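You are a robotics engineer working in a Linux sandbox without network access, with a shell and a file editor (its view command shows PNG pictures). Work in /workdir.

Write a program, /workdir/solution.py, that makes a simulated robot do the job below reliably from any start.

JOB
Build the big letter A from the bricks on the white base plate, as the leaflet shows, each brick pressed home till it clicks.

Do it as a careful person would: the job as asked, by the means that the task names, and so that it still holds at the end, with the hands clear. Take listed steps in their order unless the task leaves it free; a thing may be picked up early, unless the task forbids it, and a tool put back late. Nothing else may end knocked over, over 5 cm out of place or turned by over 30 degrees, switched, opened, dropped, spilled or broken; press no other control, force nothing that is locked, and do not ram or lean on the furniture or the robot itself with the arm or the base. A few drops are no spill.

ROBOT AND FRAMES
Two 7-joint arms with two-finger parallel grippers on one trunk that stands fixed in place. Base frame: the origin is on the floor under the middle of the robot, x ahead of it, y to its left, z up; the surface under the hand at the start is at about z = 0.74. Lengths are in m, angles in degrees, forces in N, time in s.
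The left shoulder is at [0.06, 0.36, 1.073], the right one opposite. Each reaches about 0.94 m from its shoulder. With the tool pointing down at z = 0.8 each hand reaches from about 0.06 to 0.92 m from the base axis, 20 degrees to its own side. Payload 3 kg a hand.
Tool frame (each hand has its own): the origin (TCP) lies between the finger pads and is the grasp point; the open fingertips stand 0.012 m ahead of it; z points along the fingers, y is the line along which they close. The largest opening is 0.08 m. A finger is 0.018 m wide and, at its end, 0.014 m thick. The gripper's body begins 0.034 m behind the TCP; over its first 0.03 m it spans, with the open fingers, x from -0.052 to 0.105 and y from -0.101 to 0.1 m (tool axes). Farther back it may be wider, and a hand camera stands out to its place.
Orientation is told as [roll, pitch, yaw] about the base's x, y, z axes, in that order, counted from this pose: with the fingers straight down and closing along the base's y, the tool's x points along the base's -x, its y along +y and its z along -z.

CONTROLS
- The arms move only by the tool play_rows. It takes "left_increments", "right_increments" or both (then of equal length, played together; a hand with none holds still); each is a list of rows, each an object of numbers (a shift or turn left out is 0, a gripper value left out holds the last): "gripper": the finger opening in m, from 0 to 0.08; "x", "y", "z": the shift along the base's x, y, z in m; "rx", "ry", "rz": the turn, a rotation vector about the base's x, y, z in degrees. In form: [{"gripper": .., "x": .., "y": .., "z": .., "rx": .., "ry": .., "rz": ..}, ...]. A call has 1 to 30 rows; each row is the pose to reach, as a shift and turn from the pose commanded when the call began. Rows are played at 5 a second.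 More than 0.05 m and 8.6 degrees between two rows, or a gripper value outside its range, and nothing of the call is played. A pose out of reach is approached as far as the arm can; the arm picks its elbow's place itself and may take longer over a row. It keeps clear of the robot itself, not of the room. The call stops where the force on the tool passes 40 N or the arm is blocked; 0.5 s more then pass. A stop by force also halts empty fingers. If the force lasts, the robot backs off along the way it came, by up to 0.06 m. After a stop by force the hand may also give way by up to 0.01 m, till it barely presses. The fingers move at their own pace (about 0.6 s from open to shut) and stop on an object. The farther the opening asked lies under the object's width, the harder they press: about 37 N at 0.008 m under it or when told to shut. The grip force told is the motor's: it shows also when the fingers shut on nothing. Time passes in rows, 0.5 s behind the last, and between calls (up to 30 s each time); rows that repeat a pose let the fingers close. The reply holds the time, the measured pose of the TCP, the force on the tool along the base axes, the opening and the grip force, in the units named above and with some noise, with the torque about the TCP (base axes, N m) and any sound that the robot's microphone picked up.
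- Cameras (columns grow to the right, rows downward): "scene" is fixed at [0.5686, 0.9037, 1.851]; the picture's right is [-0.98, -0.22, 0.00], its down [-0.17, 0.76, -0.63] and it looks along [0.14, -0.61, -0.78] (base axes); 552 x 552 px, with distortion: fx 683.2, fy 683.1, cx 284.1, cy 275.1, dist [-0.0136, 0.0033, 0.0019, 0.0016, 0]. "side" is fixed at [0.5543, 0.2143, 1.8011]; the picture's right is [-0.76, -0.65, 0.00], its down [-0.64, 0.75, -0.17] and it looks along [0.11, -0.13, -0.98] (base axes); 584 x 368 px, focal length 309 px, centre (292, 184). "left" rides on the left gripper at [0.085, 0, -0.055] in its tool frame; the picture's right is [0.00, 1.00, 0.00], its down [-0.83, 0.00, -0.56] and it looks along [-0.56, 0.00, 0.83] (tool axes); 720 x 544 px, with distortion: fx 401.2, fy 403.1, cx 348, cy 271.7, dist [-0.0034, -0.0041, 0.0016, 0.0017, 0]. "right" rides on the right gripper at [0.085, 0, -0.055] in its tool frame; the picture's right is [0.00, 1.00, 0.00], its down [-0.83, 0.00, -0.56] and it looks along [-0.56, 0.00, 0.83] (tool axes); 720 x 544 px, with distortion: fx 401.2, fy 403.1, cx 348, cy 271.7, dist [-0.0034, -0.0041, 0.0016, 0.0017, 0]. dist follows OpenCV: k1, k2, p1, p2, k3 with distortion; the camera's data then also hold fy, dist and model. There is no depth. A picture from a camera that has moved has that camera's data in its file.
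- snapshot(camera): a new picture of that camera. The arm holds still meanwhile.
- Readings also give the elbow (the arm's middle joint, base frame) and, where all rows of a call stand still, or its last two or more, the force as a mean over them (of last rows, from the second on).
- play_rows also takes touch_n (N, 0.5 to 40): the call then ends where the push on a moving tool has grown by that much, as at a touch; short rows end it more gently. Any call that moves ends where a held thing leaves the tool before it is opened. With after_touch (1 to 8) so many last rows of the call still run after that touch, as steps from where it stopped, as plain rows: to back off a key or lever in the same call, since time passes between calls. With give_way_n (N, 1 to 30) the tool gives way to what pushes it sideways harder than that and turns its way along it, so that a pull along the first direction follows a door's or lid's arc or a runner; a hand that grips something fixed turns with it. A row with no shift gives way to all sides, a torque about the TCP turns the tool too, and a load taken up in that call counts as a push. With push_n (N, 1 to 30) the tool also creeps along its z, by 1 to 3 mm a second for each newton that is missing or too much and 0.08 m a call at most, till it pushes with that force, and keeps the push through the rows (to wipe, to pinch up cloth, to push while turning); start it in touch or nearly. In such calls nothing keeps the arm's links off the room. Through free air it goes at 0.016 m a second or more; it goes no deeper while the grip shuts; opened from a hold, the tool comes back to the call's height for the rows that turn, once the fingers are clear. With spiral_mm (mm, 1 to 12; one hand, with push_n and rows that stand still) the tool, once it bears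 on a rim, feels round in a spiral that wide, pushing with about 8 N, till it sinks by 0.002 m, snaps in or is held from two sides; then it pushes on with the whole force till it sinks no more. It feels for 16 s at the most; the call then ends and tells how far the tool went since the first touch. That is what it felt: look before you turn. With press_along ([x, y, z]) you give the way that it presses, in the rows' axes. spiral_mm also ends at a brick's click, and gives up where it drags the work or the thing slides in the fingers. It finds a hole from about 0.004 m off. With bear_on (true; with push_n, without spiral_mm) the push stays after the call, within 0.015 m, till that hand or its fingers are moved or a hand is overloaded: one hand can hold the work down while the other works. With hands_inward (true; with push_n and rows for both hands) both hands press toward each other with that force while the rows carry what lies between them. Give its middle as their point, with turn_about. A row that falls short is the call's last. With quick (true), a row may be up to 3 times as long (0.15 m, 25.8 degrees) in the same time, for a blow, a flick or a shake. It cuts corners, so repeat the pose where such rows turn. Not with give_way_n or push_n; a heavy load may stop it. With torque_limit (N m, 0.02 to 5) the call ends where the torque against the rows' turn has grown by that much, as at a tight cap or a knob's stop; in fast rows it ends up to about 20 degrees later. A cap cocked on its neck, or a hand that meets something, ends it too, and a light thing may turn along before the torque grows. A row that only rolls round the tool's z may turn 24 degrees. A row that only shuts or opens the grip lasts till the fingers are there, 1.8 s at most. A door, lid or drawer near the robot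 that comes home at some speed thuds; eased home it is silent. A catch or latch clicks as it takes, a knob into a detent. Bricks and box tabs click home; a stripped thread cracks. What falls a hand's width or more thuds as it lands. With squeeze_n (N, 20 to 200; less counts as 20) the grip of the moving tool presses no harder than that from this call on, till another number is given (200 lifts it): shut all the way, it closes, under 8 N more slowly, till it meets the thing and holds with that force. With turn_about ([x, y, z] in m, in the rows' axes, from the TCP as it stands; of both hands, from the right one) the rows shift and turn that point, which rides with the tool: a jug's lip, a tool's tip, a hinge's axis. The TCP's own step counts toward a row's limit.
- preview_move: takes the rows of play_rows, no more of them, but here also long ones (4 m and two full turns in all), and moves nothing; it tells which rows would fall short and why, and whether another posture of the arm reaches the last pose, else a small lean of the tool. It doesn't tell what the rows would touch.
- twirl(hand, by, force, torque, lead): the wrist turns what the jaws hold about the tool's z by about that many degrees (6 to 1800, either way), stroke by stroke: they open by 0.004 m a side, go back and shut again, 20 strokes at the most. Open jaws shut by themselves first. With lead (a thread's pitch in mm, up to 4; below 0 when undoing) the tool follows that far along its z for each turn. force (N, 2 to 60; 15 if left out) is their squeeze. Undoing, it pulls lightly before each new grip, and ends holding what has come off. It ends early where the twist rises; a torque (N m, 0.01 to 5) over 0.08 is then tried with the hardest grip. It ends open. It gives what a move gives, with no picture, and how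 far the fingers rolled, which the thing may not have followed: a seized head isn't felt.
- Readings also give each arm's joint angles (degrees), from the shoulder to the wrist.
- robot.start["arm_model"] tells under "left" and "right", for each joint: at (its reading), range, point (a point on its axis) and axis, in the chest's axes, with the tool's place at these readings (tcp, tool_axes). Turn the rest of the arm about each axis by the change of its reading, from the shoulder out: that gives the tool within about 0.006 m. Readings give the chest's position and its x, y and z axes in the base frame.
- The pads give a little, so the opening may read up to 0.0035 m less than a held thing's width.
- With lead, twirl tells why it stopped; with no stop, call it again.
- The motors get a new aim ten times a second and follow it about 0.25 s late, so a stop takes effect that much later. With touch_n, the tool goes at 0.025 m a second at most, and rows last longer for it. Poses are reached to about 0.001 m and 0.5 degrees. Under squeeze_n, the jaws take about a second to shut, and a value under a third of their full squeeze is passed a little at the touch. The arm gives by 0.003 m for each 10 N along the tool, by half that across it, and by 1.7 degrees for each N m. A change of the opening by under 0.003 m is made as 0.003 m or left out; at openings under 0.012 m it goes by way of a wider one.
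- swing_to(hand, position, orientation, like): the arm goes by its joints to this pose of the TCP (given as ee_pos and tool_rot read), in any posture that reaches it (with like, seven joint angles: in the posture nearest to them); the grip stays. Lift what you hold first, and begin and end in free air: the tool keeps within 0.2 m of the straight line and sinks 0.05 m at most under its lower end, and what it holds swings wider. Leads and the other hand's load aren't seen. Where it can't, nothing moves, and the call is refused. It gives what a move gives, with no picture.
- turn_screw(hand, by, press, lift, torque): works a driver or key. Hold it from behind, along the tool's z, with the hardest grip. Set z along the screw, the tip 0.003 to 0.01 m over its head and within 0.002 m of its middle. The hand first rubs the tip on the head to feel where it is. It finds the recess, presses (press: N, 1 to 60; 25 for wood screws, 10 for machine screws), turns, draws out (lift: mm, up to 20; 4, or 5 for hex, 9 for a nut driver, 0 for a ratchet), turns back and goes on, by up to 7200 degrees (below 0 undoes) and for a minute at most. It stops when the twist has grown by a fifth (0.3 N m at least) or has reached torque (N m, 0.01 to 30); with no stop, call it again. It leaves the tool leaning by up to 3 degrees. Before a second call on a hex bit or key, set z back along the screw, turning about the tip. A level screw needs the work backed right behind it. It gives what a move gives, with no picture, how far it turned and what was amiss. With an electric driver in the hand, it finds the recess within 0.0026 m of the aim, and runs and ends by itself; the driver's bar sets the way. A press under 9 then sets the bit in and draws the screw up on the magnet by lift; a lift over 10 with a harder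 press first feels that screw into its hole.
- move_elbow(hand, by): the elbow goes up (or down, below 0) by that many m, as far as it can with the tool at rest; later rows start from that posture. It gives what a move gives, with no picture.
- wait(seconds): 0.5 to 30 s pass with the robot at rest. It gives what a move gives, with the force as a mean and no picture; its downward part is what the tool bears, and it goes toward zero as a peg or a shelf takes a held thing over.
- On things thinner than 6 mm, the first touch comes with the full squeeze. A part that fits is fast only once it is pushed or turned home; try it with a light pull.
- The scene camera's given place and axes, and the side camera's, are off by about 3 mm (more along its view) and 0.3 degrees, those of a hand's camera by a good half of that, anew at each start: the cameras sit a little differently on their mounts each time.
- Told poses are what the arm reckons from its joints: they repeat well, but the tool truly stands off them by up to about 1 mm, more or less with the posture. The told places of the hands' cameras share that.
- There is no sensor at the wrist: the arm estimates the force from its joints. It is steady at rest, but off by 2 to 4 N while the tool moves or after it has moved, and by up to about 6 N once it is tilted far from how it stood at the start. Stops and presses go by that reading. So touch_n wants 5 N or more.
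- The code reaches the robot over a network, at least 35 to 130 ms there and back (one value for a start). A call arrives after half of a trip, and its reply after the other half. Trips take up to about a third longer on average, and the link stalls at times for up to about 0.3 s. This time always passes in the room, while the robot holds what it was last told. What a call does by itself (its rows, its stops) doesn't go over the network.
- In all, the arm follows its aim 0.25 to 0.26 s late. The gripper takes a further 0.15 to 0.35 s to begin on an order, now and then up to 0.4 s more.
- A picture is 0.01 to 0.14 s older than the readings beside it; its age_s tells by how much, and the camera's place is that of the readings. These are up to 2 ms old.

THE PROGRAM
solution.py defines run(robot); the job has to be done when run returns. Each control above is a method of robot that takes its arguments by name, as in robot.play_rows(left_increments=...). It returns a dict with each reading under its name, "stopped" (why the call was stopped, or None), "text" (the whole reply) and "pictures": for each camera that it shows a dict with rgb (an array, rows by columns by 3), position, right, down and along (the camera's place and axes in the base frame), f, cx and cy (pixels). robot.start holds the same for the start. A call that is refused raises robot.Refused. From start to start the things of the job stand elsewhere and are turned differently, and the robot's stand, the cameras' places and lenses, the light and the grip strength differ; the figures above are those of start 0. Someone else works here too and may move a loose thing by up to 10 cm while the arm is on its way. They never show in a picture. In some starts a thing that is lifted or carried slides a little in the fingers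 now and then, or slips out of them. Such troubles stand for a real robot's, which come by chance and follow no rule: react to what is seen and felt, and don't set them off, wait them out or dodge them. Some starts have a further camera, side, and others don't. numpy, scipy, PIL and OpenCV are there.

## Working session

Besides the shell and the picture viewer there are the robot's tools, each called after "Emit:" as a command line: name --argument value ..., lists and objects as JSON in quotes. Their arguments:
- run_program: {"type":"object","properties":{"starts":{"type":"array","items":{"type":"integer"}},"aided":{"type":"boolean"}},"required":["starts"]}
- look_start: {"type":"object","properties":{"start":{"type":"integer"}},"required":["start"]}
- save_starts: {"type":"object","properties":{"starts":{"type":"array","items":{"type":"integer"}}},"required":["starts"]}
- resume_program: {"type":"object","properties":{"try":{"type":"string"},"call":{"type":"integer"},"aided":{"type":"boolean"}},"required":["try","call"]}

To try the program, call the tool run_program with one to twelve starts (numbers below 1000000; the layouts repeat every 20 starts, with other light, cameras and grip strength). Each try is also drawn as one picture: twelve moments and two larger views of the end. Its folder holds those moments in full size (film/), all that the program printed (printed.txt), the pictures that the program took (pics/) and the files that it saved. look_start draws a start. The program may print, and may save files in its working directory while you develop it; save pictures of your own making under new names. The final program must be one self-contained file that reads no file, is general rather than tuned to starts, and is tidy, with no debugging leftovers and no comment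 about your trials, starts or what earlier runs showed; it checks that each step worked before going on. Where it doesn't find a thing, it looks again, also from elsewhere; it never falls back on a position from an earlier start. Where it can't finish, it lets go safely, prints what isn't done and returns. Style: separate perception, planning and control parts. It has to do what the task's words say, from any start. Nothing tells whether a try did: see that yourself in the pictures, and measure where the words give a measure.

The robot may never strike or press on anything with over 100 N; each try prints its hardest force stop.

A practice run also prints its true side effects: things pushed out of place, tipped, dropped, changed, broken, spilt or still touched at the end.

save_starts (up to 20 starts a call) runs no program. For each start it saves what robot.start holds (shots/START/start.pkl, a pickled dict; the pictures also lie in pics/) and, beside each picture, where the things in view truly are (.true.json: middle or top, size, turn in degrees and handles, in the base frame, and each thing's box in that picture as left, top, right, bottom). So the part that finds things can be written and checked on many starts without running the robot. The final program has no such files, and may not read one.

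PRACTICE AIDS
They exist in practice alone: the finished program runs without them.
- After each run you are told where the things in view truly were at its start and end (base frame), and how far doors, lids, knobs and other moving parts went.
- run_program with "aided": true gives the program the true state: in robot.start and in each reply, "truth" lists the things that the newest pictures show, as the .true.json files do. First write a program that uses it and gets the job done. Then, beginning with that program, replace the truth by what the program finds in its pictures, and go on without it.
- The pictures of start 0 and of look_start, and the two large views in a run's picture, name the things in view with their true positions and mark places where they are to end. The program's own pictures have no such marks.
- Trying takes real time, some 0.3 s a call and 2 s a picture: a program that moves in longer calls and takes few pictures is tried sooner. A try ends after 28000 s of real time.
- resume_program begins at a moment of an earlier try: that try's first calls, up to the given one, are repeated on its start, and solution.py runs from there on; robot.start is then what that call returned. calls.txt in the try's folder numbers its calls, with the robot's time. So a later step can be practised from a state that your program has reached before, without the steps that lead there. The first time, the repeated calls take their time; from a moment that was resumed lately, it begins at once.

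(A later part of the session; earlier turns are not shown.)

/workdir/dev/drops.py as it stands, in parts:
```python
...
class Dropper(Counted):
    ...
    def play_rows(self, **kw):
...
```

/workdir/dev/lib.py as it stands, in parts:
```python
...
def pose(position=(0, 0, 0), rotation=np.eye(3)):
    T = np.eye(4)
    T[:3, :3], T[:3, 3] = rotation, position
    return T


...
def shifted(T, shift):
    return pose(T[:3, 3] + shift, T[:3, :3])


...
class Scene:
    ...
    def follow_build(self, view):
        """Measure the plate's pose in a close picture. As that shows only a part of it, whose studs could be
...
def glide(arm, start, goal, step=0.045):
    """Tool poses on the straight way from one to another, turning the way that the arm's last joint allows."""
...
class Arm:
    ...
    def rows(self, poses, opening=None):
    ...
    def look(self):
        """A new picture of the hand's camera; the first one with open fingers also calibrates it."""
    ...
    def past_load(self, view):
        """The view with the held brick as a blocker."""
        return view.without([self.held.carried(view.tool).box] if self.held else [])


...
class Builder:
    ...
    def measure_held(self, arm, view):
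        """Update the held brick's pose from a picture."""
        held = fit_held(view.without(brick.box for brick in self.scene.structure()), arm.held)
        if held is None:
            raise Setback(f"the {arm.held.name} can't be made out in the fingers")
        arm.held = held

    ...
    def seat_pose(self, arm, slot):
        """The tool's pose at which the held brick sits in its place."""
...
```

```bash
cd /workdir && cat dev/src/40_plan.py dev/src/50_arm.py
```

```text
# ============================================================ planning

ARM_LENGTH = 0.708                      # from shoulder to wrist, with the elbow still a little bent
WRIST_BEHIND, WRIST_ASIDE = 0.207, 0.088
MOST_ROLL, MOST_TILT = 150, 56          # of the tool: from its last joint's middle, and from straight down
MOST_ACROSS = 0.27                      # how far a hand goes into the other one's half of the table
MOST_DESCENT = 0.016                    # in one row
LOOK_HEIGHT = 0.08                      # how far before a brick the hand stops for a look
GRIP_HEIGHT = 0.018                     # of the TCP over an upright brick's underside

Grasp = namedtuple("Grasp", "hold width cost")      # hold: the tool's pose in the brick's frame


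class Plan(namedtuple("Plan", "cost arm brick grasp pick opening goal final")):
    """How to take a brick to a goal pose. pick: the tool's pose as it takes it; final: the goal is in the letter."""

    def resembles(self, other, shift, angle):
        return (self.arm is other.arm and distance(self.pick, other.pick) < shift
                and angle_between(self.pick, other.pick) < angle)


class Solids:
    """A set of boxes, packed for telling distances."""

    def __init__(self, boxes):
        self.middles = np.array([apply(T, (low + high) / 2) for T, low, high in boxes]).reshape(-1, 3)
        self.halves = np.array([(high - low) / 2 for _, low, high in boxes]).reshape(-1, 3)
        self.axes = np.array([T[:3, :3].T for T, _, _ in boxes]).reshape(-1, 3, 3)
        self.corners = np.array([corners_of(box) for box in boxes]).reshape(-1, 3)
        self.radii = np.linalg.norm(self.halves, axis=1)

    def gaps(self, others, T=np.eye(4), most=0.03):
        """How far each box, moved by T, is from the others (by separating axes); below 0 where they overlap."""
        between = others.middles - apply(T, self.middles)[:, None]
        i, j = np.nonzero(np.linalg.norm(between, axis=-1) - self.radii[:, None] - others.radii < most)
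        own, theirs = self.axes[i] @ T[:3, :3].T, others.axes[j]
        crossed = np.cross(own[:, :, None], theirs[:, None]).reshape(-1, 9, 3)
        axes = np.concatenate([own, theirs, unit(crossed + 1e-9 * Z)], 1)
        extents = sum(np.sum(np.abs(axes @ sides.transpose(0, 2, 1)) * halves[:, None], -1)
                      for sides, halves in ((own, self.halves[i]), (theirs, others.halves[j])))
        gaps = np.full(len(self.radii), most)
        np.minimum.at(gaps, i, (np.abs(np.sum(axes * between[i, j][:, None], -1)) - extents).max(1))
        return gaps


def gap(box, others):
    return Solids([box]).gaps(Solids(others))[0]


@functools.cache
def hand(opening):
    return Solids(hand_boxes(np.eye(4), opening))


def strain(arm, tools):
    """A cost for each of an array of tool poses: 0 where the arm is at ease, infinite where it can't get there."""
    z = tools[:, :3, 2]
    back = arm.shoulder - (tools[:, :3, 3] - WRIST_BEHIND * z)
    aside = unit(back - np.sum(back * z, 1, keepdims=True) * z)
    stretch = np.linalg.norm(back - WRIST_ASIDE * aside, axis=1)
    roll = np.degrees(np.arctan2(np.sum(aside * tools[:, :3, 1], 1), np.sum(aside * tools[:, :3, 0], 1)))
    roll = np.abs(wrap(roll - arm.middle_roll))
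    tilt = np.degrees(np.arccos(np.clip(-z[:, 2], -1, 1)))
    across = -arm.outward * tools[:, 1, 3]
    cost = (np.maximum(stretch - 0.675, 0) / 0.01 + np.maximum(roll - 100, 0) / 30 + tilt / 12
            + np.maximum(across - 0.08, 0) / 0.04)
    possible = (stretch < ARM_LENGTH) & (roll < MOST_ROLL) & (tilt < MOST_TILT) & (across < MOST_ACROSS)
    return np.where(possible, cost, np.inf)


@functools.cache
def grasps_of(shape, for_building):
    """The ways to hold a brick between two opposite faces. For building it is held high, from above,
    and near its middle."""
    a, b, _ = shape.high
    middle = -0.005 * shape.sloped
    along = [middle, -0.002] if shape.sloped else [0, -0.004, 0.004, -0.008, 0.008, -0.013, 0.013]
    across, heights = [0, -0.005, 0.005], [GRIP_HEIGHT]
    angles = [0, -10, 10, -20, 20, -28, 28]
    if not for_building:
        along = [middle, -0.010, 0.002] if shape.sloped else [0, -0.008, 0.008, 0.008 - a, a - 0.008]
        heights, angles = [GRIP_HEIGHT, 0.0115, 0.0055], [base + step for base in range(0, 360, 90)
                                                           for step in (0, -18, 18, -36, 36, 45)]
    faces = [(np.eye(3), 2 * b, grid(along, [0], heights))]
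    if shape is SHORT or (shape.sloped and not for_building):
        faces.append((turn(Z, 90), 2 * a, grid([0], across, [0.0138, 0.009, 0.004] if shape.sloped else heights)))
    if not for_building:
        thickness = BRICK_H + STUD_H
        faces.append((turn(X, 90), thickness, grid([-0.008] if shape.sloped else along, across, [thickness / 2])))
    grasps = []
    for rank, (axes, width, points) in enumerate(faces):
        for point, angle, half in itertools.product(points, angles, SHORT.turns):
            hold = pose(point, axes @ turn(Y, angle) @ DOWN) @ half
            if for_building:    # the fingertips stay as high as straight ones, over the studs below
                hold = shifted(hold, (GRIP_HEIGHT - FINGERTIP - apply(hold, hand(width).corners[:16])[:, 2].min()) * Z)
            off_middle = 0 if for_building else min(np.hypot(point[0] - middle, point[1]), 0.02)
            if hand(width).gaps(Solids([shape.box(np.eye(4))]), hold)[4:].min() > 0.003:
                grasps.append(Grasp(hold, width, 1.5 * rank + off_middle / 0.008))
    return grasps


def opening_for(tool, width, obstacles, extras):
    """The widest of the openings (so much more than the width) at which the hand is clear, or None."""
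    def clear(opening):
        gaps = hand(opening).gaps(obstacles, tool, 0.005)
        return gaps[:2].min() > 0.0005 and gaps[2:].min() > 0.003

    return next((width + extra for extra in extras if clear(width + extra)), None) if clear(width) else None


def grasp_costs(arms, brick, grasps):
    """For each arm and grasp, the cost of holding a brick as it lies; infinite if the hand would meet the floor."""
    tools = brick.pose @ np.array([grasp.hold for grasp in grasps])
    lowest = (tools[:, 2, :3] @ hand(0.05).corners.T).min(1) + tools[:, 2, 3]
    return np.where(lowest > min(brick.foot, TABLE_Z + 0.006) + 0.001, [strain(arm, tools) for arm in arms], np.inf)


def transfers(arms, brick, goals, obstacles, press_point=None, limit=400):
    """The plans that take a brick to one of the goal poses in one grasp, the best first.
    A brick that is to be built in is best held over the middle of the studs that it goes on: the press point."""
    if not goals:
        return
    final = press_point is not None
    grasps = grasps_of(brick.shape, final)
    picks = brick.pose @ np.array([grasp.hold for grasp in grasps])
    effort = [np.linalg.norm((picks - arm.pose)[:, :3] * (0.3, 0.3, 0.3, 5), axis=(1, 2)) for arm in arms]
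    taking = grasp_costs(arms, brick, grasps) + effort + [grasp.cost for grasp in grasps]
    totals = taking + np.array([grasp_costs(arms, Brick(brick.kind, goal), grasps) for goal in goals])
    if final:
        grips = np.array([apply(goal, [grasp.hold[:3, 3] for grasp in grasps]) for goal in goals])
        totals += np.linalg.norm((grips - press_point)[:, None, :, :2], axis=-1) / 0.006
    openings, waiting = {}, []
    for flat in np.argsort(totals, axis=None)[:np.isfinite(totals).sum()]:
        g, a, i = np.unravel_index(flat, totals.shape)
        while waiting and waiting[0].cost <= totals[g, a, i]:
            yield waiting.pop(0)
        if i not in openings:
            openings[i] = opening_for(picks[i], grasps[i].width, obstacles, (0.024, 0.016, 0.010, 0.006))
        limit -= bool(openings[i])
        if limit < 0:
            break
        if openings[i] and opening_for(goals[g] @ grasps[i].hold, grasps[i].width, obstacles, [0.012]):
            tight = max(0.016 - (openings[i] - grasps[i].width), 0) / 0.003
            plan = Plan(totals[g, a, i] + tight, arms[a], brick, grasps[i], picks[i], openings[i], goals[g], final)
            bisect.insort(waiting, plan, key=lambda one: one.cost)
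    yield from waiting


def lying_poses(shape, base, point, obstacles):
    """The poses, all round, in which a shape lies on that face at a point with room about it."""
    body = Solids([shape.box(np.eye(4))])
    poses = (shape.resting(turn(Z, yaw) @ swing(base, -Z), point) for yaw in range(0, 360, 20))
    return [T for T in poses if body.gaps(obstacles, T)[0] > 0.008]


def free_spots(scene, obstacles, near, count=12):
    """Points in the trays and on the table between them that have the most room about them."""
    corners = np.vstack([corners_of(box) for tray in scene.trays for box in rim_boxes(tray)]
                        + [corners_of(PLATE.box(scene.plate))])
    outline = ConvexHull(corners[:, :2])
    points = raster(outline.min_bound, outline.max_bound, 0.015, TABLE_Z).reshape(-1, 3)
    points = points[np.max(points[:, :2] @ outline.equations[:, :2].T + outline.equations[:, 2], 1) < -0.035]
    room = Solids([Box(pose(point), np.zeros(3), 0.03 * Z) for point in points]).gaps(obstacles, most=0.08)
    spots = []
    for point in points[np.argsort(0.04 * np.linalg.norm(points - near, axis=1) - room)]:
        if len(spots) < count and all(np.linalg.norm(point - other) > 0.04 for other in spots):
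            spots.append(np.r_[point[:2], scene.floor_at(point)])
    return spots


def lowest_face(brick):
    return min([-Z, Z, Y, -Y, X, -X], key=lambda face: brick.pose[2, :3] @ face)


def leavings(arm, goals, obstacles):
    """Those of the goal poses at which an arm can leave its brick as it holds it, the easiest first."""
    tools = np.array(goals).reshape(-1, 4, 4) @ inverse(arm.held.pose)
    costs = strain(arm, tools) + [angle_between(tool, arm.pose) / 1000 for tool in tools]
    for i in np.argsort(costs)[:np.isfinite(costs).sum()]:
        tool = shifted(tools[i], 0.0022 * Z)      # the brick can go the last of its way without the fingers
        lowest = apply(tool, hand(WIDE_OPEN).corners)[:, 2].min()
        clear = hand(arm.opening + 0.012).gaps(obstacles, tool, 0.005).min() > -0.0003
        if clear and lowest > min(Brick(arm.held.kind, goals[i]).foot, TABLE_Z + TRAY_FLOOR):
            yield goals[i]


def ways_to_put_down(arm, scene):
    """Poses at which the held brick can be left for now: upright if that is possible, at last as it is held."""
    obstacles, brick = Solids(scene.obstacles()), arm.held.carried(arm.pose)
    spots = free_spots(scene, obstacles, brick.middle)
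    for base, spot in itertools.product((-Z, lowest_face(brick)), spots):
        yield from itertools.islice(leavings(arm, lying_poses(brick.shape, base, spot, obstacles), obstacles), 2)
    yield from (brick.shape.resting(brick.pose[:3, :3], spot) for spot in spots)


class Planner:
    """Finds what to do next for one place in the letter."""

    def __init__(self, arms, scene, slot):
        self.arms, self.scene, self.kind, self.goal = arms, scene, slot.kind, slot.carried(scene.plate)
        self.press_point = apply(self.goal.pose, np.vstack(supports(slot)).mean(0))

    def building(self, brick, obstacles):
        goals = [self.goal.pose @ half for half in brick.shape.turns]
        return transfers(self.arms, brick, goals, obstacles, self.press_point)

    def righting_in_place(self, brick, obstacles):
        poses = lying_poses(brick.shape, -Z, np.r_[brick.middle[:2], brick.foot], obstacles)
        return transfers(self.arms, brick, poses, obstacles)

    def laying(self, brick, base, obstacles, onward=None):
        """The plans that lay a brick on that face at a free spot from which `onward` has a plan."""
        for spot in free_spots(self.scene, obstacles, brick.middle):
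            poses = lying_poses(brick.shape, base, spot, obstacles)
            if any(transfers(self.arms, brick, poses, obstacles)):
                poses = [T for T in poses if onward is None or any(onward(Brick(brick.kind, T), obstacles))]
                yield from itertools.islice(transfers(self.arms, brick, poses, obstacles), 2)

    def plans(self):
        """The most direct ways first: build a brick in; lay it upright where it can be built in from;
        turn it part of the way; move a neighbour out of its way."""
        scene = self.scene
        on_plate = [brick for brick in scene.loose if scene.on_model(brick)]
        bricks = [brick for brick in scene.loose if brick.kind == self.kind]
        bricks = {brick: Solids(scene.obstacles(brick)) for brick in [b for b in bricks if b in on_plate] or bricks}
        yield from heapq.merge(*(self.building(*entry) for entry in bricks.items()
                                 if gap(self.goal.box, [other.box for other in on_plate if other is not entry[0]]) > 0),
                               key=lambda plan: plan.cost)
        for brick, obstacles in bricks.items():
            yield from self.laying(brick, -Z, obstacles, self.building)
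        for brick, obstacles in bricks.items():
            toe = unit(X - 0.8 * Z) if brick.shape.sloped else X    # a sloped brick tips upright from there
            for base in (Y, -Y, -X, toe) if tilt_of(brick.pose) > 30 else ():
                yield from self.laying(brick, base, obstacles, self.righting_in_place)
        near = [other for other in scene.loose if other not in bricks
                and (other in on_plate or gap(other.box, [brick.box for brick in bricks]) < 0.025)]
        for brick in near + list(bricks):
            yield from self.laying(brick, lowest_face(brick), Solids(scene.obstacles(brick)))


def straightened(tool):
    """A tool's pose with the fingers turned straight down."""
    return pose(tool[:3, 3], swing(tool[:3, 2], -Z) @ tool[:3, :3])


def poking(arm, point):
    """The tool's pose at which the shut fingertips rest on a point: turned as it is, or leaning out if it is far."""
    outwards = turn(Z, heading(point - arm.shoulder))
    tools = []
    for R in [straightened(arm.aim)[:3, :3]] + [outwards @ turn(Y, -lean) @ DOWN for lean in range(0, 29, 4)]:
        tips = hand(0.0).corners[:16] @ R.T
        tools.append(pose(point - tips[tips[:, 2] < tips[:, 2].min() + 0.002].mean(0), R))
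    return tools[np.argmin(strain(arm, np.array(tools)) + np.linspace(0, 0.1, len(tools)))]


def glide(arm, start, goal, step=0.045):
    """Tool poses on the straight way from one to another, turning the way that the arm's last joint allows."""
    def yaw_of(T):
        easy = heading(T[:3, 3] - arm.shoulder) + arm.middle_roll
        return easy + wrap(heading(-straightened(T)[:, 0]) - easy)

    first, last = yaw_of(start), yaw_of(goal)
    lean = np.degrees(np.arccos(np.clip(start[:3, 2] @ goal[:3, 2], -1, 1)))
    count = 1 + int(max(distance(start, goal) / step, (start[2, 3] - goal[2, 3]) / MOST_DESCENT,
                        np.hypot(1.3 * lean, 1.2 * (last - first)) / 8.0))
    return [pose((1 - f) * start[:3, 3] + f * goal[:3, 3],
                 swing(-Z, unit((1 - f) * start[:3, 2] + f * goal[:3, 2])) @ turn(Z, first + f * (last - first)) @ DOWN)
            for f in np.arange(1, count + 1) / count]


def route(arm, start, goal, obstacles, held=None):
    """Waypoints from one tool pose to another: up, across with the hand and its load clear of all, and down."""
    points = np.vstack([hand(WIDE_OPEN).corners] + ([held.hull] if held else []))
    filled = np.vstack([TABLE_Z * Z] + [points_in(box, 0.035) for box in obstacles])
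    tall, height = filled[filled[:, 2] > TABLE_Z + 0.03], 0.0
    for T in [start] + glide(arm, start, goal, 0.02):
        placed = apply(T, points)
        below = placed[:, 2] - T[2, 3]
        radii = np.linalg.norm(placed[:, :2] - T[:2, 3], axis=1)
        near = np.linalg.norm(tall[:, None, :2] - T[:2, 3], axis=-1) < radii + 0.03
        height = max(height, TABLE_Z + 0.03 - below.min(), np.max((tall[:, 2:] - below)[near], initial=0))
    height += 0.012
    up, over = (shifted(T, max(height - T[2, 3], 0) * Z) for T in (start, goal))
    return [T for T, end in ((up, start), (over, goal)) if distance(T, end) > 0.002] + [goal]


def sighting(arm, pick, obstacles):
    """The pose from which the open hand looks at what it goes for: drawn back along the fingers,
    less tilted than the grasp if the camera would look too flatly, and raised till it is clear."""
    tools = np.array([blend(pick, straightened(pick), share) for share in (0, 0.35, 0.7, 1)])
    tools = tools @ pose((0.02, 0, -LOOK_HEIGHT))
    flat = unit((pick - tools @ CAMERA_MOUNT)[:, :3, 3])[:, 2] > -0.6
    tool = tools[np.argmax(np.isfinite(strain(arm, tools)) & ~flat)]
    while hand(WIDE_OPEN).gaps(obstacles, tool).min() < 0.008:
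        tool = shifted(tool, 0.01 * Z)
    return tool


def parking(arm):
    return pose((0.46, 0.64 * arm.outward, 1.05), turn(Z, 35 * arm.outward) @ DOWN)


def viewpoint(x, y, z=1.08, lean=20):
    return pose((x, y, z), turn(Y, lean) @ DOWN)


# ============================================================ control

JOINT_STIFFNESS = 3000                  # N m for each radian, at the shoulder, the elbow and the wrist
GIVE_ACROSS, GIVE_ALONG = 0.00015, 0.0003   # m for each N, of the tool itself
HARDEST_PRESS = 36
PARKED_POSTURE = [-35, -10, 0, 135, 0, 55, 0]


class Setback(Exception):
    """A step didn't work; the job looks again and makes a new plan."""


class HeldUp(Setback):
    """An arm met something, or fell short, on a way that was taken to be free."""


class Arm:
    """One arm with its gripper and camera."""

    def __init__(self, robot, side):
        self.robot, self.side = robot, side
        self.outward = 1 if side == "left" else -1
        model = robot.start["arm_model"][side]
        self.shoulder = np.add(robot.start["chest position"], np.array(model["point"][0]) @ robot.start["chest axes"])
        self.middle_roll = self.outward * np.mean(model["range"][-1])   # the arms mirror each other
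        self.mount = self.white = None
        self.held = None        # the brick in the fingers, in the tool's frame
        self.clicks = 0
        self.read(robot.start)
        self.aim = self.pose    # the commanded pose, from which rows count

    def read(self, reply):
        rotation = Rotation.from_euler("xyz", reply[f"{self.side}_tool_rot"], degrees=True).as_matrix()
        self.pose = pose(reply[f"{self.side}_ee_pos"], rotation @ DOWN)
        self.opening, self.squeeze = reply[f"{self.side}_grip_width"], reply[f"{self.side}_grasp_force"]
        self.force = np.array(reply[f"{self.side}_wrist_force"])
        self.joints, self.elbow = list(reply[f"{self.side}_joint angles"]), reply[f"{self.side}_elbow"]
        self.stopped = reply.get("stopped")

    def call(self, control, **arguments):
        """Use one of the robot's controls, and count the clicks heard meanwhile."""
        try:
            reply = getattr(self.robot, control)(**arguments)
        except self.robot.Refused as refusal:
            raise Setback(f"{control} was refused: {refusal}") from refusal
        self.clicks += "click" in str(reply.get("heard"))
        return reply

    def rows(self, poses, opening=None):
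        grip = {} if opening is None else {"gripper": float(opening)}
        rows, last = [], np.zeros(3)
        for T in poses:
            change = change_between(self.aim, T)
            if np.linalg.norm(change[3:] - last) > 180:     # a turn goes on past half a revolution
                change[3:] -= 360 * unit(change[3:])
            last = change[3:]
            rows.append(dict(zip(("x", "y", "z", "rx", "ry", "rz"), change.tolist()), **grip))
        return {f"{self.side}_increments": rows}

    def play(self, poses, opening=None, **options):
        """Play one call's rows, and notice if the held brick has left the fingers."""
        self.read(self.call("play_rows", **self.rows(poses, opening), **options))
        self.aim = self.pose if self.stopped else poses[-1]
        if self.held and self.opening < 0.012:
            raise Setback(f"the {self.held.name} slipped out of the fingers")

    def move(self, *waypoints, opening=None):
        """Go through free air, lingering for a row at each corner."""
        poses = []
        for start, goal in zip((self.aim,) + waypoints, waypoints):
            poses += poses[-1:] + glide(self, start, goal)
        while poses:
            count = len(poses) if len(poses) <= 30 else min(30, len(poses) - 4)
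            self.play(poses[:count], opening)
            short = distance(self.pose, self.aim)
            self.aim = blend(self.aim, self.pose, 1.0 if short > 0.003 else 0.2)
            if self.stopped or short > 0.008:
                raise HeldUp(f"the {self.side} arm was held up: {self.stopped or 'it fell short'}")
            poses = poses[count:]
            if poses:
                poses = glide(self, self.aim, poses[0]) + poses[1:]

    def is_wound(self):
        """Whether the shoulder's joints have wandered against each other, towards their ends."""
        return abs(self.joints[2]) > 45

    def swing_to(self, goal, posture):
        orientation = Rotation.from_matrix(goal[:3, :3] @ DOWN).as_euler("xyz", degrees=True)
        self.read(self.call("swing_to", hand=self.side, position=goal[:3, 3].tolist(),
                            orientation=orientation.tolist(), like=posture))
        self.aim = self.pose

    def can_move(self, *waypoints):
        poses = [T for start, goal in zip((self.aim,) + waypoints, waypoints) for T in glide(self, start, goal)]
        picked = np.unique(np.linspace(0, len(poses) - 1, 30).round().astype(int))
        try:
            preview = self.call("preview_move", **self.rows([poses[i] for i in picked]))
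        except Setback:
            return False
        return f"{self.side} hand would fall short" not in preview

    def rise(self, height):
        self.move(shifted(self.aim, height * Z))

    def feel_down(self, goal, force, step):
        """Go slowly to a pose, but stop at a touch."""
        self.play(glide(self, self.aim, goal, max(step, distance(self.aim, goal) / 28)), touch_n=force)

    def give(self):
        """How far the tool is shifted and turned by each newton with which the work pushes it up."""
        tip, along = self.pose[:3, 3], self.pose[:3, 2]
        levers = tip - np.array([self.shoulder, self.elbow, tip - WRIST_BEHIND * along])
        turns = np.cross(levers, Z) / JOINT_STIFFNESS
        shift = np.cross(turns, levers).sum(0) + GIVE_ACROSS * Z + (GIVE_ALONG - GIVE_ACROSS) * along[2] * along
        return np.r_[shift, np.degrees(turns.sum(0))]

    def press(self, touch, force, most):
        """From the pose at which the tool touches, push down with that force, then ever harder till there is
        a click, and ease off again. The aim leans against the arm's give, so that the push is straight."""
        clicks, give = self.clicks, self.give()
        sunk, poses = 0.0, glide(self, self.aim, touch, 0.001)
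        for _ in range(7):
            force = min(force, most)
            goal = shifted(nudged(touch, -force * give, np.zeros(3)), -sunk * Z)
            poses += glide(self, (poses or [self.aim])[-1], goal, 0.0016)
            self.play(poses + poses[-1:])
            if self.clicks > clicks or self.stopped or self.force[2] > most - 2:
                break
            sunk, force, poses = sunk + (force - self.force[2]) * give[2], force + 6, []
        rest = shifted(self.pose, 0.0002 * Z)
        self.play([blend(self.aim, rest, 0.6), rest])

    def grip(self, opening):
        self.play([self.aim], opening)
        if self.stopped:    # that halts the fingers, too
            self.play([self.aim], opening)

    def release(self, opening):
        self.held = None
        self.grip(opening)

    def look(self):
        """A new picture of the hand's camera; the first one with open fingers also calibrates it."""
        picture = self.call("snapshot", camera=self.side)["pictures"][self.side]
        if self.white is None:
            self.white = white_of(View(picture))
        if self.mount is None and self.opening > WIDE_OPEN - 0.0002:
            self.mount = mount_of(View(picture))
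        view = View(picture, CAMERA_MOUNT if self.mount is None else self.mount, self.white)
        fingers = finger_boxes(view.tool, self.opening)
        return view.without(Box(T, low - 0.0015, high + 0.0015) for T, low, high in fingers)

    def past_load(self, view):
        """The view with the held brick as a blocker."""
        return view.without([self.held.carried(view.tool).box] if self.held else [])
```

```bash
cd /workdir && ls runs/028_start69 && cat runs/028_start69/printed.txt | head -40 && sed -n 570,600p runs/028_start69/calls.txt | cut -c1-260 && tail -50 runs/028_start69/notes.txt | cut -c1-220
```

```text
calls.txt
film
film.png
looks.pkl
notes.txt
pics
printed.txt
solution.py
Setback: the orange 2x3 brick slipped out of the fingers.
Setback: the yellow 2x10 brick slipped out of the fingers.
Setback: the orange 2x3 brick slipped out of the fingers.
Setback: the pink sloped 2x2 brick slipped out of the fingers.
Setback: the left arm was held up: it fell short.
Setback: the left arm was held up: it fell short.
Setback: the pink sloped 2x2 brick can't be made out in the fingers.
Setback: the left arm was held up: it fell short.
Setback: the left arm was held up: it fell short.
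Setback: the left arm was held up: it fell short.
Setback: the left arm was held up: it fell short.
Giving up: the arms keep being held up.
Setback: the left arm was held up: stopped in row 15 (left hand): the force on the tool passed its limit at 56 N (the readings are from after the stop); the commanded pose is now the measured one.
Not built in: pink sloped 2x2 brick, pink sloped 2x2 brick.
570 741.0 s play_rows
571 741.0 s snapshot
572 747.2 s preview_move
573 747.3 s preview_move
574 752.7 s play_rows
575 752.8 s snapshot
576 753.0 s preview_move
577 754.1 s play_rows
578 754.3 s snapshot
579 754.5 s preview_move
580 755.8 s play_rows
581 757.6 s play_rows
582 759.3 s play_rows
583 759.3 s preview_move
584 762.3 s play_rows
585 762.4 s snapshot
586 763.9 s play_rows
587 765.5 s play_rows
588 766.3 s play_rows
589 767.2 s play_rows
590 767.3 s preview_move
591 772.5 s play_rows
592 772.6 s snapshot
593 778.2 s preview_move
594 781.4 s play_rows
595 781.4 s snapshot
596 782.8 s preview_move
597 787.4 s play_rows
598 787.5 s snapshot
599 789.4 s play_rows
600 791.3 s play_rows
[617]     follow 0.79 567 [ 0.   1.3 -0.1]
[618]     short 15.8 0.7 left [23.9, 31.7, 7.1, 93.5, -5.0, 54.8, -113.2] ['set_on', 'build_in', 'work_on']
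[618] SETBACK the left arm was held up: it fell short
[621]     short 15.6 0.9 left [23.2, 28.8, 8.0, 91.2, -4.2, 60.6, -113.9] ['rise', 'withdraw', 'back_off']
[621] SETBACK the left arm was held up: it fell short
[624]     view left [0.5  0.27 1.08] for ['survey', 'back_off', 'persist'] missing ['pinksloped 2x2']
[624]     find_build 0.91 925 [ 0.4 -0.2  1.3]
[627]     view right [ 0.5  -0.27  1.08] for ['survey', 'back_off', 'persist'] missing ['pinksloped 2x2']
[627]     find_build 0.93 702 [-0.2 -0.8 -1. ]
[643] pink sloped 2x2 brick: left BUILD cost 0.6 open 0.056 hold [-2.  0. 18.] from [0.549 0.314 0.762] tilt 0 to [0.656 0.02  0.917] tilt 0
[649] SETBACK the pink sloped 2x2 brick can't be made out in the fingers
[664] pink sloped 2x2 brick: left BUILD cost 0.6 open 0.056 hold [-2.  0. 18.] from [0.566 0.121 0.757] tilt 1 to [0.656 0.02  0.917] tilt 0
[670]     follow 0.81 581 [-0.3  0.6 -0.5]
[671]     short 16.4 0.7 left [21.1, 32.2, 10.5, 93.0, -7.3, 55.5, -111.8] ['set_on', 'build_in', 'work_on']
[671] SETBACK the left arm was held up: it fell short
[674]     short 16.4 0.9 left [20.3, 29.3, 11.5, 90.8, -6.2, 61.0, -112.7] ['rise', 'withdraw', 'back_off']
[674] SETBACK the left arm was held up: it fell short
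[677]     view left [0.5  0.27 1.08] for ['survey', 'back_off', 'persist'] missing ['pinksloped 2x2']
[677]     find_build 0.9 917 [0.7 0.9 1.3]
[680]     view right [ 0.5  -0.27  1.08] for ['survey', 'back_off', 'persist'] missing ['pinksloped 2x2']
[680]     find_build 0.93 714 [-0.6 -1.3 -0.8]
[696] pink sloped 2x2 brick: left BUILD cost 0.9 open 0.056 hold [-2.  0. 18.] from [0.548 0.315 0.761] tilt 4 to [0.656 0.02  0.917] tilt 1
[702]     SLID 2.3 [-0.4  0.1 -1.2] [ 0.1 -3.1 -0.2]
[702]     follow 0.79 567 [0.  1.2 0.2]
[703]     short 14.8 0.8 left [19.9, 31.8, 12.5, 94.3, -12.3, 53.7, -108.6] ['set_on', 'build_in', 'work_on']
[703] SETBACK the left arm was held up: it fell short
[706]     short 14.8 1.0 left [18.9, 28.7, 13.7, 92.1, -10.8, 59.9, -110.0] ['rise', 'withdraw', 'back_off']
[706] SETBACK the left arm was held up: it fell short
[709]     view left [0.5  0.27 1.08] for ['survey', 'back_off', 'persist'] missing ['pinksloped 2x2']
[709]     find_build 0.9 915 [0.3 0.1 0.8]
[712]     view right [ 0.5  -0.27  1.08] for ['survey', 'back_off', 'persist'] missing ['pinksloped 2x2']
[712]     find_build 0.92 706 [-0.1 -1.1 -1.1]
[728] pink sloped 2x2 brick: left BUILD cost 0.6 open 0.056 hold [-2.  0. 18.] from [0.548 0.315 0.762] tilt 0 to [0.657 0.02  0.917] tilt 1
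[734]     follow 0.78 562 [-0.2  1.3  0. ]
[735]     short 15.3 0.9 left [13.7, 33.4, 19.6, 92.7, -14.0, 56.3, -107.8] ['set_on', 'build_in', 'work_on']
[735] SETBACK the left arm was held up: it fell short
[738]     short 15.5 1.0 left [12.8, 30.6, 20.8, 90.2, -12.2, 62.3, -109.1] ['rise', 'withdraw', 'back_off']
[738] SETBACK the left arm was held up: it fell short
[741]     view left [0.5  0.27 1.08] for ['survey', 'back_off', 'persist'] missing ['pinksloped 2x2']
[741]     find_build 0.9 914 [ 0.4 -0.1  1.4]
[744]     view right [ 0.5  -0.27  1.08] for ['survey', 'back_off', 'persist'] missing ['pinksloped 2x2']
[744]     find_build 0.93 710 [-0.5 -1.  -1.1]
[760] pink sloped 2x2 brick: left BUILD cost 0.9 open 0.056 hold [-2.  0. 18.] from [0.548 0.315 0.761] tilt 4 to [0.656 0.02  0.917] tilt 1
[766]     SLID 2.4 [-0.1  0.1 -1.4] [-0.  -3.2 -0.3]
[766]     follow 0.8 583 [ 0.2  0.9 -0.4]
[767]     short 15.5 1.0 left [11.2, 33.8, 23.3, 93.4, -20.1, 55.6, -104.3] ['set_on', 'build_in', 'work_on']
[767] SETBACK the left arm was held up: it fell short
[769]     heard pop, pop, click, click, pop, pop, click, pop in ['play', 'move', 'travel']
[769]     STOP ['play', 'move', 'travel'] stopped in row 15 (left hand): the force on the tool passed its limit at 56 N (the readings are from
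[769] SETBACK the left arm was held up: stopped in row 15 (left hand): the force on the tool passed its limit at 56 N (the readings are from after the stop); the commanded pose is now the measured one
```

```bash
cd /workdir && cat dev/debug.py dev/build.sh dev/mkresume.py dev/mkdrop.sh; cat dev/t24.py
```

```text
# ---- practice only: notes by wrapping
import os, sys, pickle
LOOKS, CALLS, LAST = [], [0], {}
ON_ROBOT = os.path.exists("solution.py") and not os.path.exists("dev")


def jot(*things, name="notes"):
    print(*things, file=open(name + ".txt", "a")) if ON_ROBOT else print(*things)


def note(*text):
    jot(f"[{CALLS[0]}]", *text)


def describe(plan):
    leave = plan.goal @ plan.grasp.hold
    lean = lambda T: np.degrees(np.arccos(min(-T[2, 2], 1)))
    return (f"{plan.brick.name}: {plan.arm.side} {'BUILD' if plan.final else 'LAY'} cost {plan.cost:.1f} open {plan.opening:.3f} hold {np.round(plan.grasp.hold[:3, 3] * 1000)} "
            f"from {np.round(plan.pick[:3, 3], 3)} tilt {lean(plan.pick):.0f} to {np.round(leave[:3, 3], 3)} tilt {lean(leave):.0f}" + ("" if plan.final else f" up {np.round(plan.goal[2, :3], 1)}"))


def spy(owner, name, before=None, after=None):
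    inner = owner[name] if isinstance(owner, dict) else getattr(owner, name)

    def outer(*a, **k):
        memo = before and before(*a, **k)
        result = inner(*a, **k)
        after and after(result, memo, *a, **k)
        return result
    owner.__setitem__(name, outer) if isinstance(owner, dict) else setattr(owner, name, outer)


def callers():
    f, names = sys._getframe(1), []
    while f:
        names.append(f.f_code.co_name)
        f = f.f_back
    return [n for n in names if n not in ("outer", "<lambda>", "<genexpr>")]


def remember(result, memo, arm):
    scene = BUILDER.scene
    LOOKS.append(dict(side=arm.side, by=callers()[1], mount=arm.mount, white=arm.white, opening=arm.opening, call=CALLS[0],
                      held=arm.held and (KINDS.index(arm.held.kind), arm.held.pose), plate=scene.plate, built=len(scene.built), trays=scene.trays, leaflet=scene.leaflet,
                      loose=[(KINDS.index(b.kind), b.pose) for b in scene.loose], tumbled=[KINDS.index(k) for k in scene.tumbled]))
    pickle.dump(LOOKS, open("looks.pkl", "wb"))
    if callers()[1] == "views":
        note(f"    view {arm.side} {np.round(arm.pose[:3, 3], 2)} for {callers()[2:5]} missing {[k.colour + k.shape.name for k in scene.missing()]}")


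def after_call(reply, memo, arm, control, **k):
    if reply.get("heard"): note(f"    heard {reply['heard']} in {callers()[1:4]}")
    if control == "preview_move" and "short" in reply["text"]: note("    " + reply["text"][:170].replace("\n", " "))
    if reply.get("stopped") and "touch_n" not in k: note("    STOP", callers()[1:4], reply["stopped"][:100])
    if control == "swing_to": note("    swung from", arm.joints)


def after_play(result, memo, arm, poses, *a, **k):
    by = callers()[1]
    if by == "press":
        jot("    %-8s" % callers()[2][:8], np.round((arm.pose - LAST["touch"])[:3, 3] * 1000, 1), arm.force, "stop" * bool(arm.stopped))
    if by == "move" and distance(arm.pose, arm.aim) > 0.003:
        note(f"    short {distance(arm.pose, arm.aim) * 1000:.1f} {angle_between(arm.pose, arm.aim):.1f} {arm.side} {arm.joints} {callers()[2:5]}")


def after_held(result, old, b, arm, view):
    slid = np.linalg.norm(old.hull - arm.held.hull, axis=1).max()
    if slid > 0.0015:
        note(f"    SLID {slid * 1000:.1f} {np.round(1000 * (arm.held.middle - old.middle), 1)} {np.round(rotvec(arm.held.pose[:3, :3] @ old.pose[:3, :3].T), 1)}")


def plate_note(tag):
    return lambda fit, old, sc, *a: note(f"    {tag} {fit and round(fit.share(), 2)} {fit and fit.hit.sum()} {fit and old is not None and np.round((fit.pose - old)[:3, 3] * 1000, 1)}")


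def install():
    spy(Arm, "look", after=remember)
    spy(Arm, "call", after=after_call)
    spy(Arm, "play", after=after_play)
    spy(Arm, "press", before=lambda arm, touch, *a: LAST.update(touch=touch))
    spy(Builder, "pick", before=lambda b, plan: note(describe(plan)))
    spy(Builder, "measure_held", before=lambda b, arm, view: arm.held, after=after_held)
    spy(Builder, "set_on", after=lambda h, m, b, arm, slot, probe: note(f"    set_on {probe} height {h * 1000:.1f} squeeze {arm.squeeze}"))
    spy(Builder, "press_on_top", after=lambda h, *a: note(f"    top height {h * 1000:.1f}"))
    spy(Builder, "is_caught", after=lambda r, *a: note("    CAUGHT" if r else "    MISSED/FREE"))
    spy(Builder, "close_in", after=lambda r, m, b, plan, first: r or note("    NOT THERE", first, describe(plan)))
    spy(Builder, "search", before=lambda b, kind, *a: note("    search", kind.colour, kind.shape.name, callers()[:2]),
        after=lambda r, m, b, kind, *a: note("    found", [(np.round(x.middle, 3), np.round(x.pose[2, :3], 2)) for x in b.scene.loose if x.kind == kind]))
    spy(Scene, "find_build", before=lambda sc, v: sc.plate, after=plate_note("find_build"))
    spy(Scene, "follow_build", before=lambda sc, v: sc.plate, after=plate_note("follow"))
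    spy(Scene, "shows_newest", after=lambda r, *a: r or note("    NEWEST NOT SHOWN"))
    spy(globals(), "find_leaflet", after=lambda r, *a: note("    leaflet", r is not None and np.round((r @ inverse(LEAFLET_STAND))[:2, 3], 3)))
    Setback.__init__ = lambda self, text: (Exception.__init__(self, text), note("SETBACK", text))[0]


class Counted:
    def __init__(self, robot):
        self.robot = robot

    def __getattr__(self, name):
        if name in ("play_rows", "snapshot", "preview_move", "swing_to", "wait", "move_elbow"):
            CALLS[0] += 1
        return getattr(self.robot, name)


if ON_ROBOT:
    install()


def run(robot):
    global BUILDER
    BUILDER = Builder(Counted(robot))
    BUILDER.build()
#!/bin/bash
# build.sh: the final file -> solution.py ; build.sh debug: with notes
cat /workdir/dev/src/[0-9]*.py > /workdir/dev/final.py
cat /workdir/dev/final.py /workdir/dev/debug.py > /workdir/dev/lib.py
cp /workdir/dev/$([ "$1" = debug ] && echo lib || echo final).py /workdir/solution.py
"""mkresume.py RUN CALL [script]: solution.py = lib + the program's state at the picture of that call + script (default: carry on)."""
from util import *
import base64
run,call=sys.argv[1],int(sys.argv[2])
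L=looks(run); e=[x for x in L if x['call']<=call][-1]
cal={s:next(((x['mount'],x['white']) for x in L[::-1] if x['side']==s),(None,None)) for s in('left','right')}
blob=base64.b64encode(pickle.dumps((e,cal))).decode()
script=open(sys.argv[3]).read() if len(sys.argv)>3 else "def carry_on(robot, b, arm, slot):\n    b.build()\n"
open('/workdir/solution.py','w').write(open('/workdir/dev/lib.py').read()+f'''

def run(robot):
    global BUILDER
    import pickle, base64
    e, cal = pickle.loads(base64.b64decode("{blob}"))
    CALLS[0] = {call}
    if "arm_model" not in robot.start:
        robot.start["arm_model"] = {pickle.load(open('/workdir/shots/0/start.pkl','rb'))['arm_model']!r}
    BUILDER = b = Builder(Counted(robot))
    sc = b.scene
    sc.plate, sc.built, sc.trays, sc.leaflet = e["plate"], LETTER[:e["built"]], e["trays"], e.get("leaflet")
    sc.loose, sc.tumbled = [Brick(KINDS[k], T) for k, T in e["loose"]], {{KINDS[k] for k in e["tumbled"]}}
    for arm in b.arms:
        arm.mount, arm.white = cal[arm.side]
    arm = b.arms[e["side"] == "right"]
    arm.held = e["held"] and Brick(KINDS[e["held"][0]], e["held"][1])
    carry_on(b.arms[0].robot, b, arm, LETTER[min(e["built"], 15)])

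'''+script)
print(e['call'],e['by'],e['built'])
#!/bin/bash
# mkdrop.sh SEED "slots"
bash /workdir/dev/build.sh debug
(echo; echo "SEED, SLOTS, MOVES = $1, $2, ${3:-()}"; cat /workdir/dev/drops.py) >> /workdir/solution.py
from util import *
import pickle
class FakeArm:
    def __init__(s,side,T=None):
        st=pickle.load(open('/workdir/shots/0/start.pkl','rb'))
        s.side=side; s.outward=1 if side=='left' else -1
        m=st['arm_model'][side]
        s.shoulder=np.add(st['chest position'],np.array(m['point'][0])@st['chest axes'])
        s.middle_roll=s.outward*np.mean(m['range'][-1]); s.pose=s.aim=parking(s) if T is None else T; s.held=None
def at(run,call):
    L=looks(run); e=[x for x in L if x['call']>=call][0]; return (e,)+state(e)
if __name__=='__main__':
    e,v,sc,held=at('026_start45',592)
    arms=[FakeArm('left'),FakeArm('right',viewpoint(.43,-.07,1.04,10))]
    for p in itertools.islice(Planner(arms,sc,LETTER[13]).plans(),3):
        print(describe(p)); pick=p.brick.pose@p.grasp.hold; print(show(pick), pick[:3,:3])
        for T in route(p.arm,p.arm.aim,pick@pose((0.02,0,-LOOK_HEIGHT)),sc.obstacles()): print('  ',show(T))
```

```bash
cd /workdir && sed -n 605,640p runs/028_start69/calls.txt | cut -c1-200; grep -n "\[6[01]" runs/028_start69/notes.txt | cut -c1-200; cat dev/drops.py; ls runs/028_start69/pics | tail -60 | head -40 | tr '\n' ' '
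```

```text
605 796.0 s preview_move
606 797.4 s play_rows
607 797.5 s snapshot
608 797.7 s preview_move
609 799.1 s play_rows
610 799.2 s snapshot
611 799.4 s preview_move
612 800.7 s play_rows
613 802.5 s play_rows
614 804.2 s play_rows
615 804.3 s preview_move
616 810.2 s play_rows
617 810.3 s snapshot
618 811.9 s play_rows
619 812.7 s play_rows
620 814.2 s play_rows
621 816.0 s play_rows
622 816.1 s preview_move
623 821.2 s play_rows
624 821.3 s snapshot
625 826.6 s preview_move
626 829.8 s play_rows
627 829.9 s snapshot
628 831.2 s preview_move
629 835.8 s play_rows
630 835.9 s snapshot
631 837.0 s play_rows
632 839.0 s play_rows
633 840.0 s play_rows
634 841.0 s play_rows
635 843.5 s play_rows
636 843.6 s preview_move
637 843.6 s preview_move
638 845.1 s play_rows
639 845.4 s snapshot
640 845.6 s preview_move
28:[61]     heard click in ['play', 'press', 'set_on']
244:[611] pink sloped 2x2 brick: left BUILD cost 0.5 open 0.056 hold [-2.  0. 18.] from [0.549 0.315 0.762] tilt 0 to [0.656 0.02  0.917] tilt 0
245:[617]     follow 0.79 567 [ 0.   1.3 -0.1]
246:[618]     short 15.8 0.7 left [23.9, 31.7, 7.1, 93.5, -5.0, 54.8, -113.2] ['set_on', 'build_in', 'work_on']
247:[618] SETBACK the left arm was held up: it fell short


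# practice only: let bricks fall at random moments of their way
class Dropper(Counted):
    def __init__(self, robot):
        super().__init__(robot)
        self.random = np.random.default_rng(int(1e4 * abs(robot.start["left_ee_pos"][0] + robot.start["right_ee_pos"][1])) + SEED)
        self.done = {}

    def play_rows(self, **kw):
        import sys
        CALLS[0] += 1
        side = "left" if "left_increments" in kw else "right"
        arm, rows = BUILDER.arms[side == "right"], kw[side + "_increments"]
        names = [f.name for f in __import__("traceback").extract_stack()]
        n = len(BUILDER.scene.built)
        if (arm.held and len(kw) == 1 and "move" in names and "is_caught" not in names and len(rows) > 1 and n in SLOTS
                and self.done.get(n, 0) < 1 and self.random.random() < (0.55 if len(rows) > 3 else 0.6)):
            self.done[n] = self.done.get(n, 0) + 1
            k = self.random.integers(1, len(rows) + 1)
            k = max(k, self.random.integers(1, len(rows) + 1))
            part = [dict(row) for row in rows[:k]]
            for row in part[max(k - 2, 0):]:
                row["gripper"] = arm.opening + 0.006
            self.robot.play_rows(**{side + "_increments": part})
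            reply = self.robot.play_rows(**{side + "_increments": [{"gripper": arm.opening + 0.01}]})
            note(f"DROPPED {arm.held.name} in {names[-6:-3]} row {k}/{len(rows)} at {reply[side + '_ee_pos']}")
            self.robot.play_rows(**{side + "_increments": [{"z": 0.035}]})
            reply = self.robot.play_rows(**{side + "_increments": [{"gripper": 0.0}]})
            CALLS[0] += 3
            reply["stopped"] = "the held thing left the tool"
            return reply
        return self.robot.play_rows(**kw)


def run(robot):
    global BUILDER
    BUILDER = Builder(Dropper(robot))
    BUILDER.build()


# practice only: spoil the remembered pose of the plate, as if it had been moved
def spoil(b, arm, slot):
    n = len(b.scene.built)
    if n in MOVES and n not in LAST.setdefault("moved", []):
        LAST["moved"].append(n)
        random = b.arms[0].robot.random
        shift = random.uniform(0.01, 0.1) * (turn(Z, random.uniform(0, 360)) @ X)
        angle = random.choice([0, 0, random.uniform(-20, 20)])
        b.scene.plate = nudged(b.scene.plate, np.r_[shift, 0, 0, angle], np.zeros(3))
        note(f"SPOILT {np.round(shift * 1000)} {angle:.0f}")


spy(Builder, "hover", before=spoil)
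663_left.json 663_left.png 670_left.json 670_left.png 677_left.json 677_left.png 680_right.json 680_right.png 684_left.json 684_left.png 693_left.json 693_left.png 696_left.json 696_left.png 703_left.json 703_left.png 706_left.json 706_left.png 714_left.json 714_left.png 717_left.json 717_left.png 725_left.json 725_left.png 732_left.json 732_left.png 735_right.json 735_right.png 738_left.json 738_left.png 747_left.json 747_left.png 750_left.json 750_left.png 758_left.json 758_left.png 765_left.json 765_left.png 768_right.json 768_right.png 
```

View /workdir/runs/028_start69/film.png

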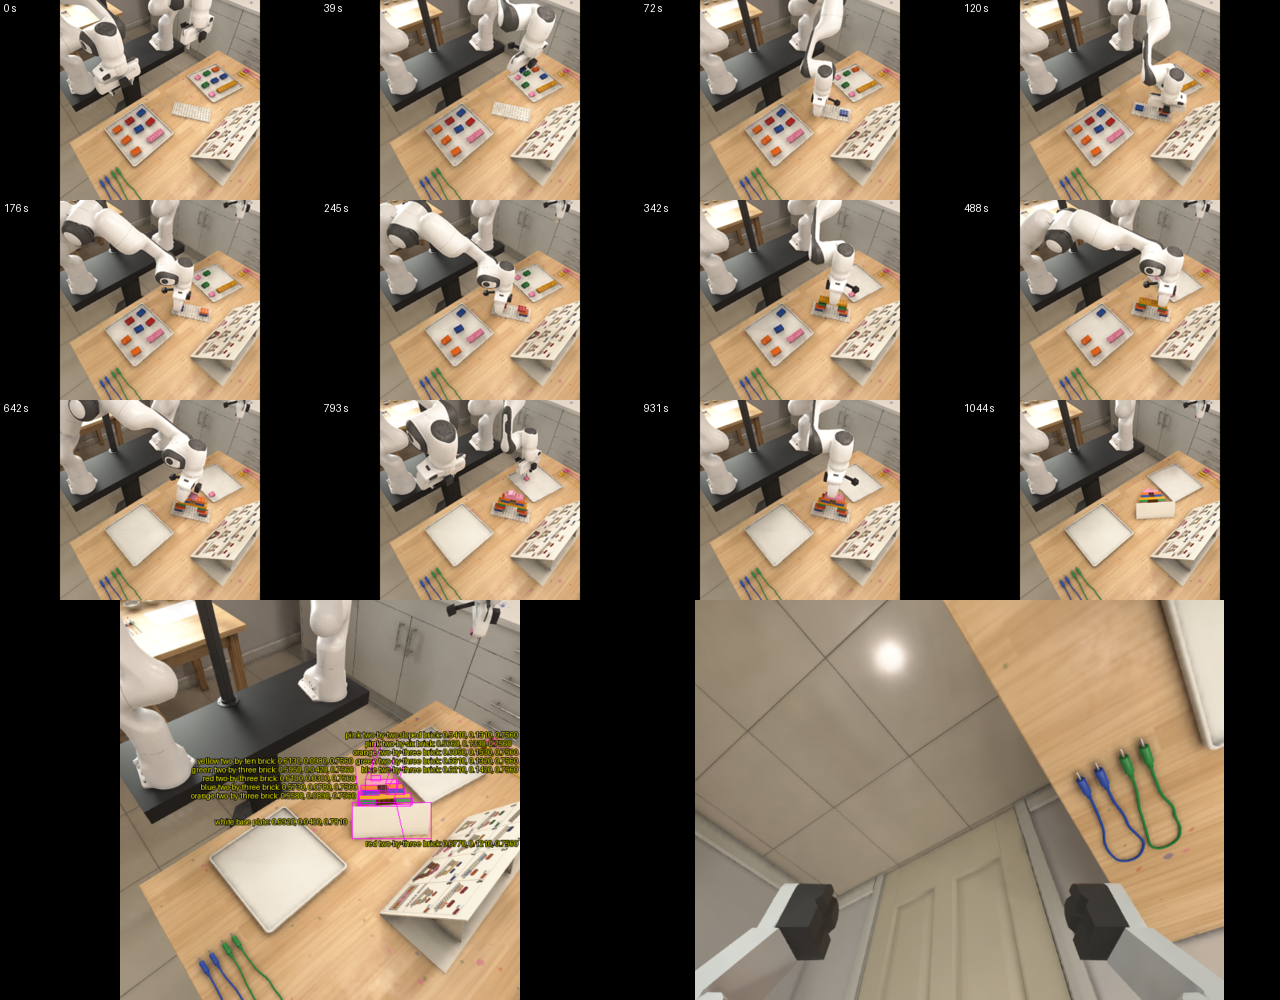

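```bash
cd /workdir/dev && export OMP_NUM_THREADS=1 OPENBLAS_NUM_THREADS=1 && cat > s_short.py <<'EOF'
def carry_on(robot, b, arm, slot):
    for a in b.arms:
        print(a.side, np.round(a.pose[:3, 3], 4), a.joints, a.elbow, a.opening)
    view = arm.look()
    b.measure_held(arm, view)
    b.scene.follow_build(arm.past_load(view))
    seat = b.seat_pose(arm, slot)
    print("seat", np.round(seat[:3, 3], 4))
    poses = glide(arm, arm.aim, shifted(seat, 0.028 * Z))
    poses += glide(arm, poses[-1], shifted(seat, 0.008 * Z))
    print(robot.preview_move(**arm.rows(poses))["text"])
    r = robot.play_rows(**arm.rows(poses))
    print(r["text"])
    print(np.round(poses[-1][:3, 3], 4))
    r = robot.play_rows(**{arm.side + "_increments": [{}]})
    print(r["text"])
EOF
python mkresume.py 028_start69 617 s_short.py
```

```text
617 hover 14
```

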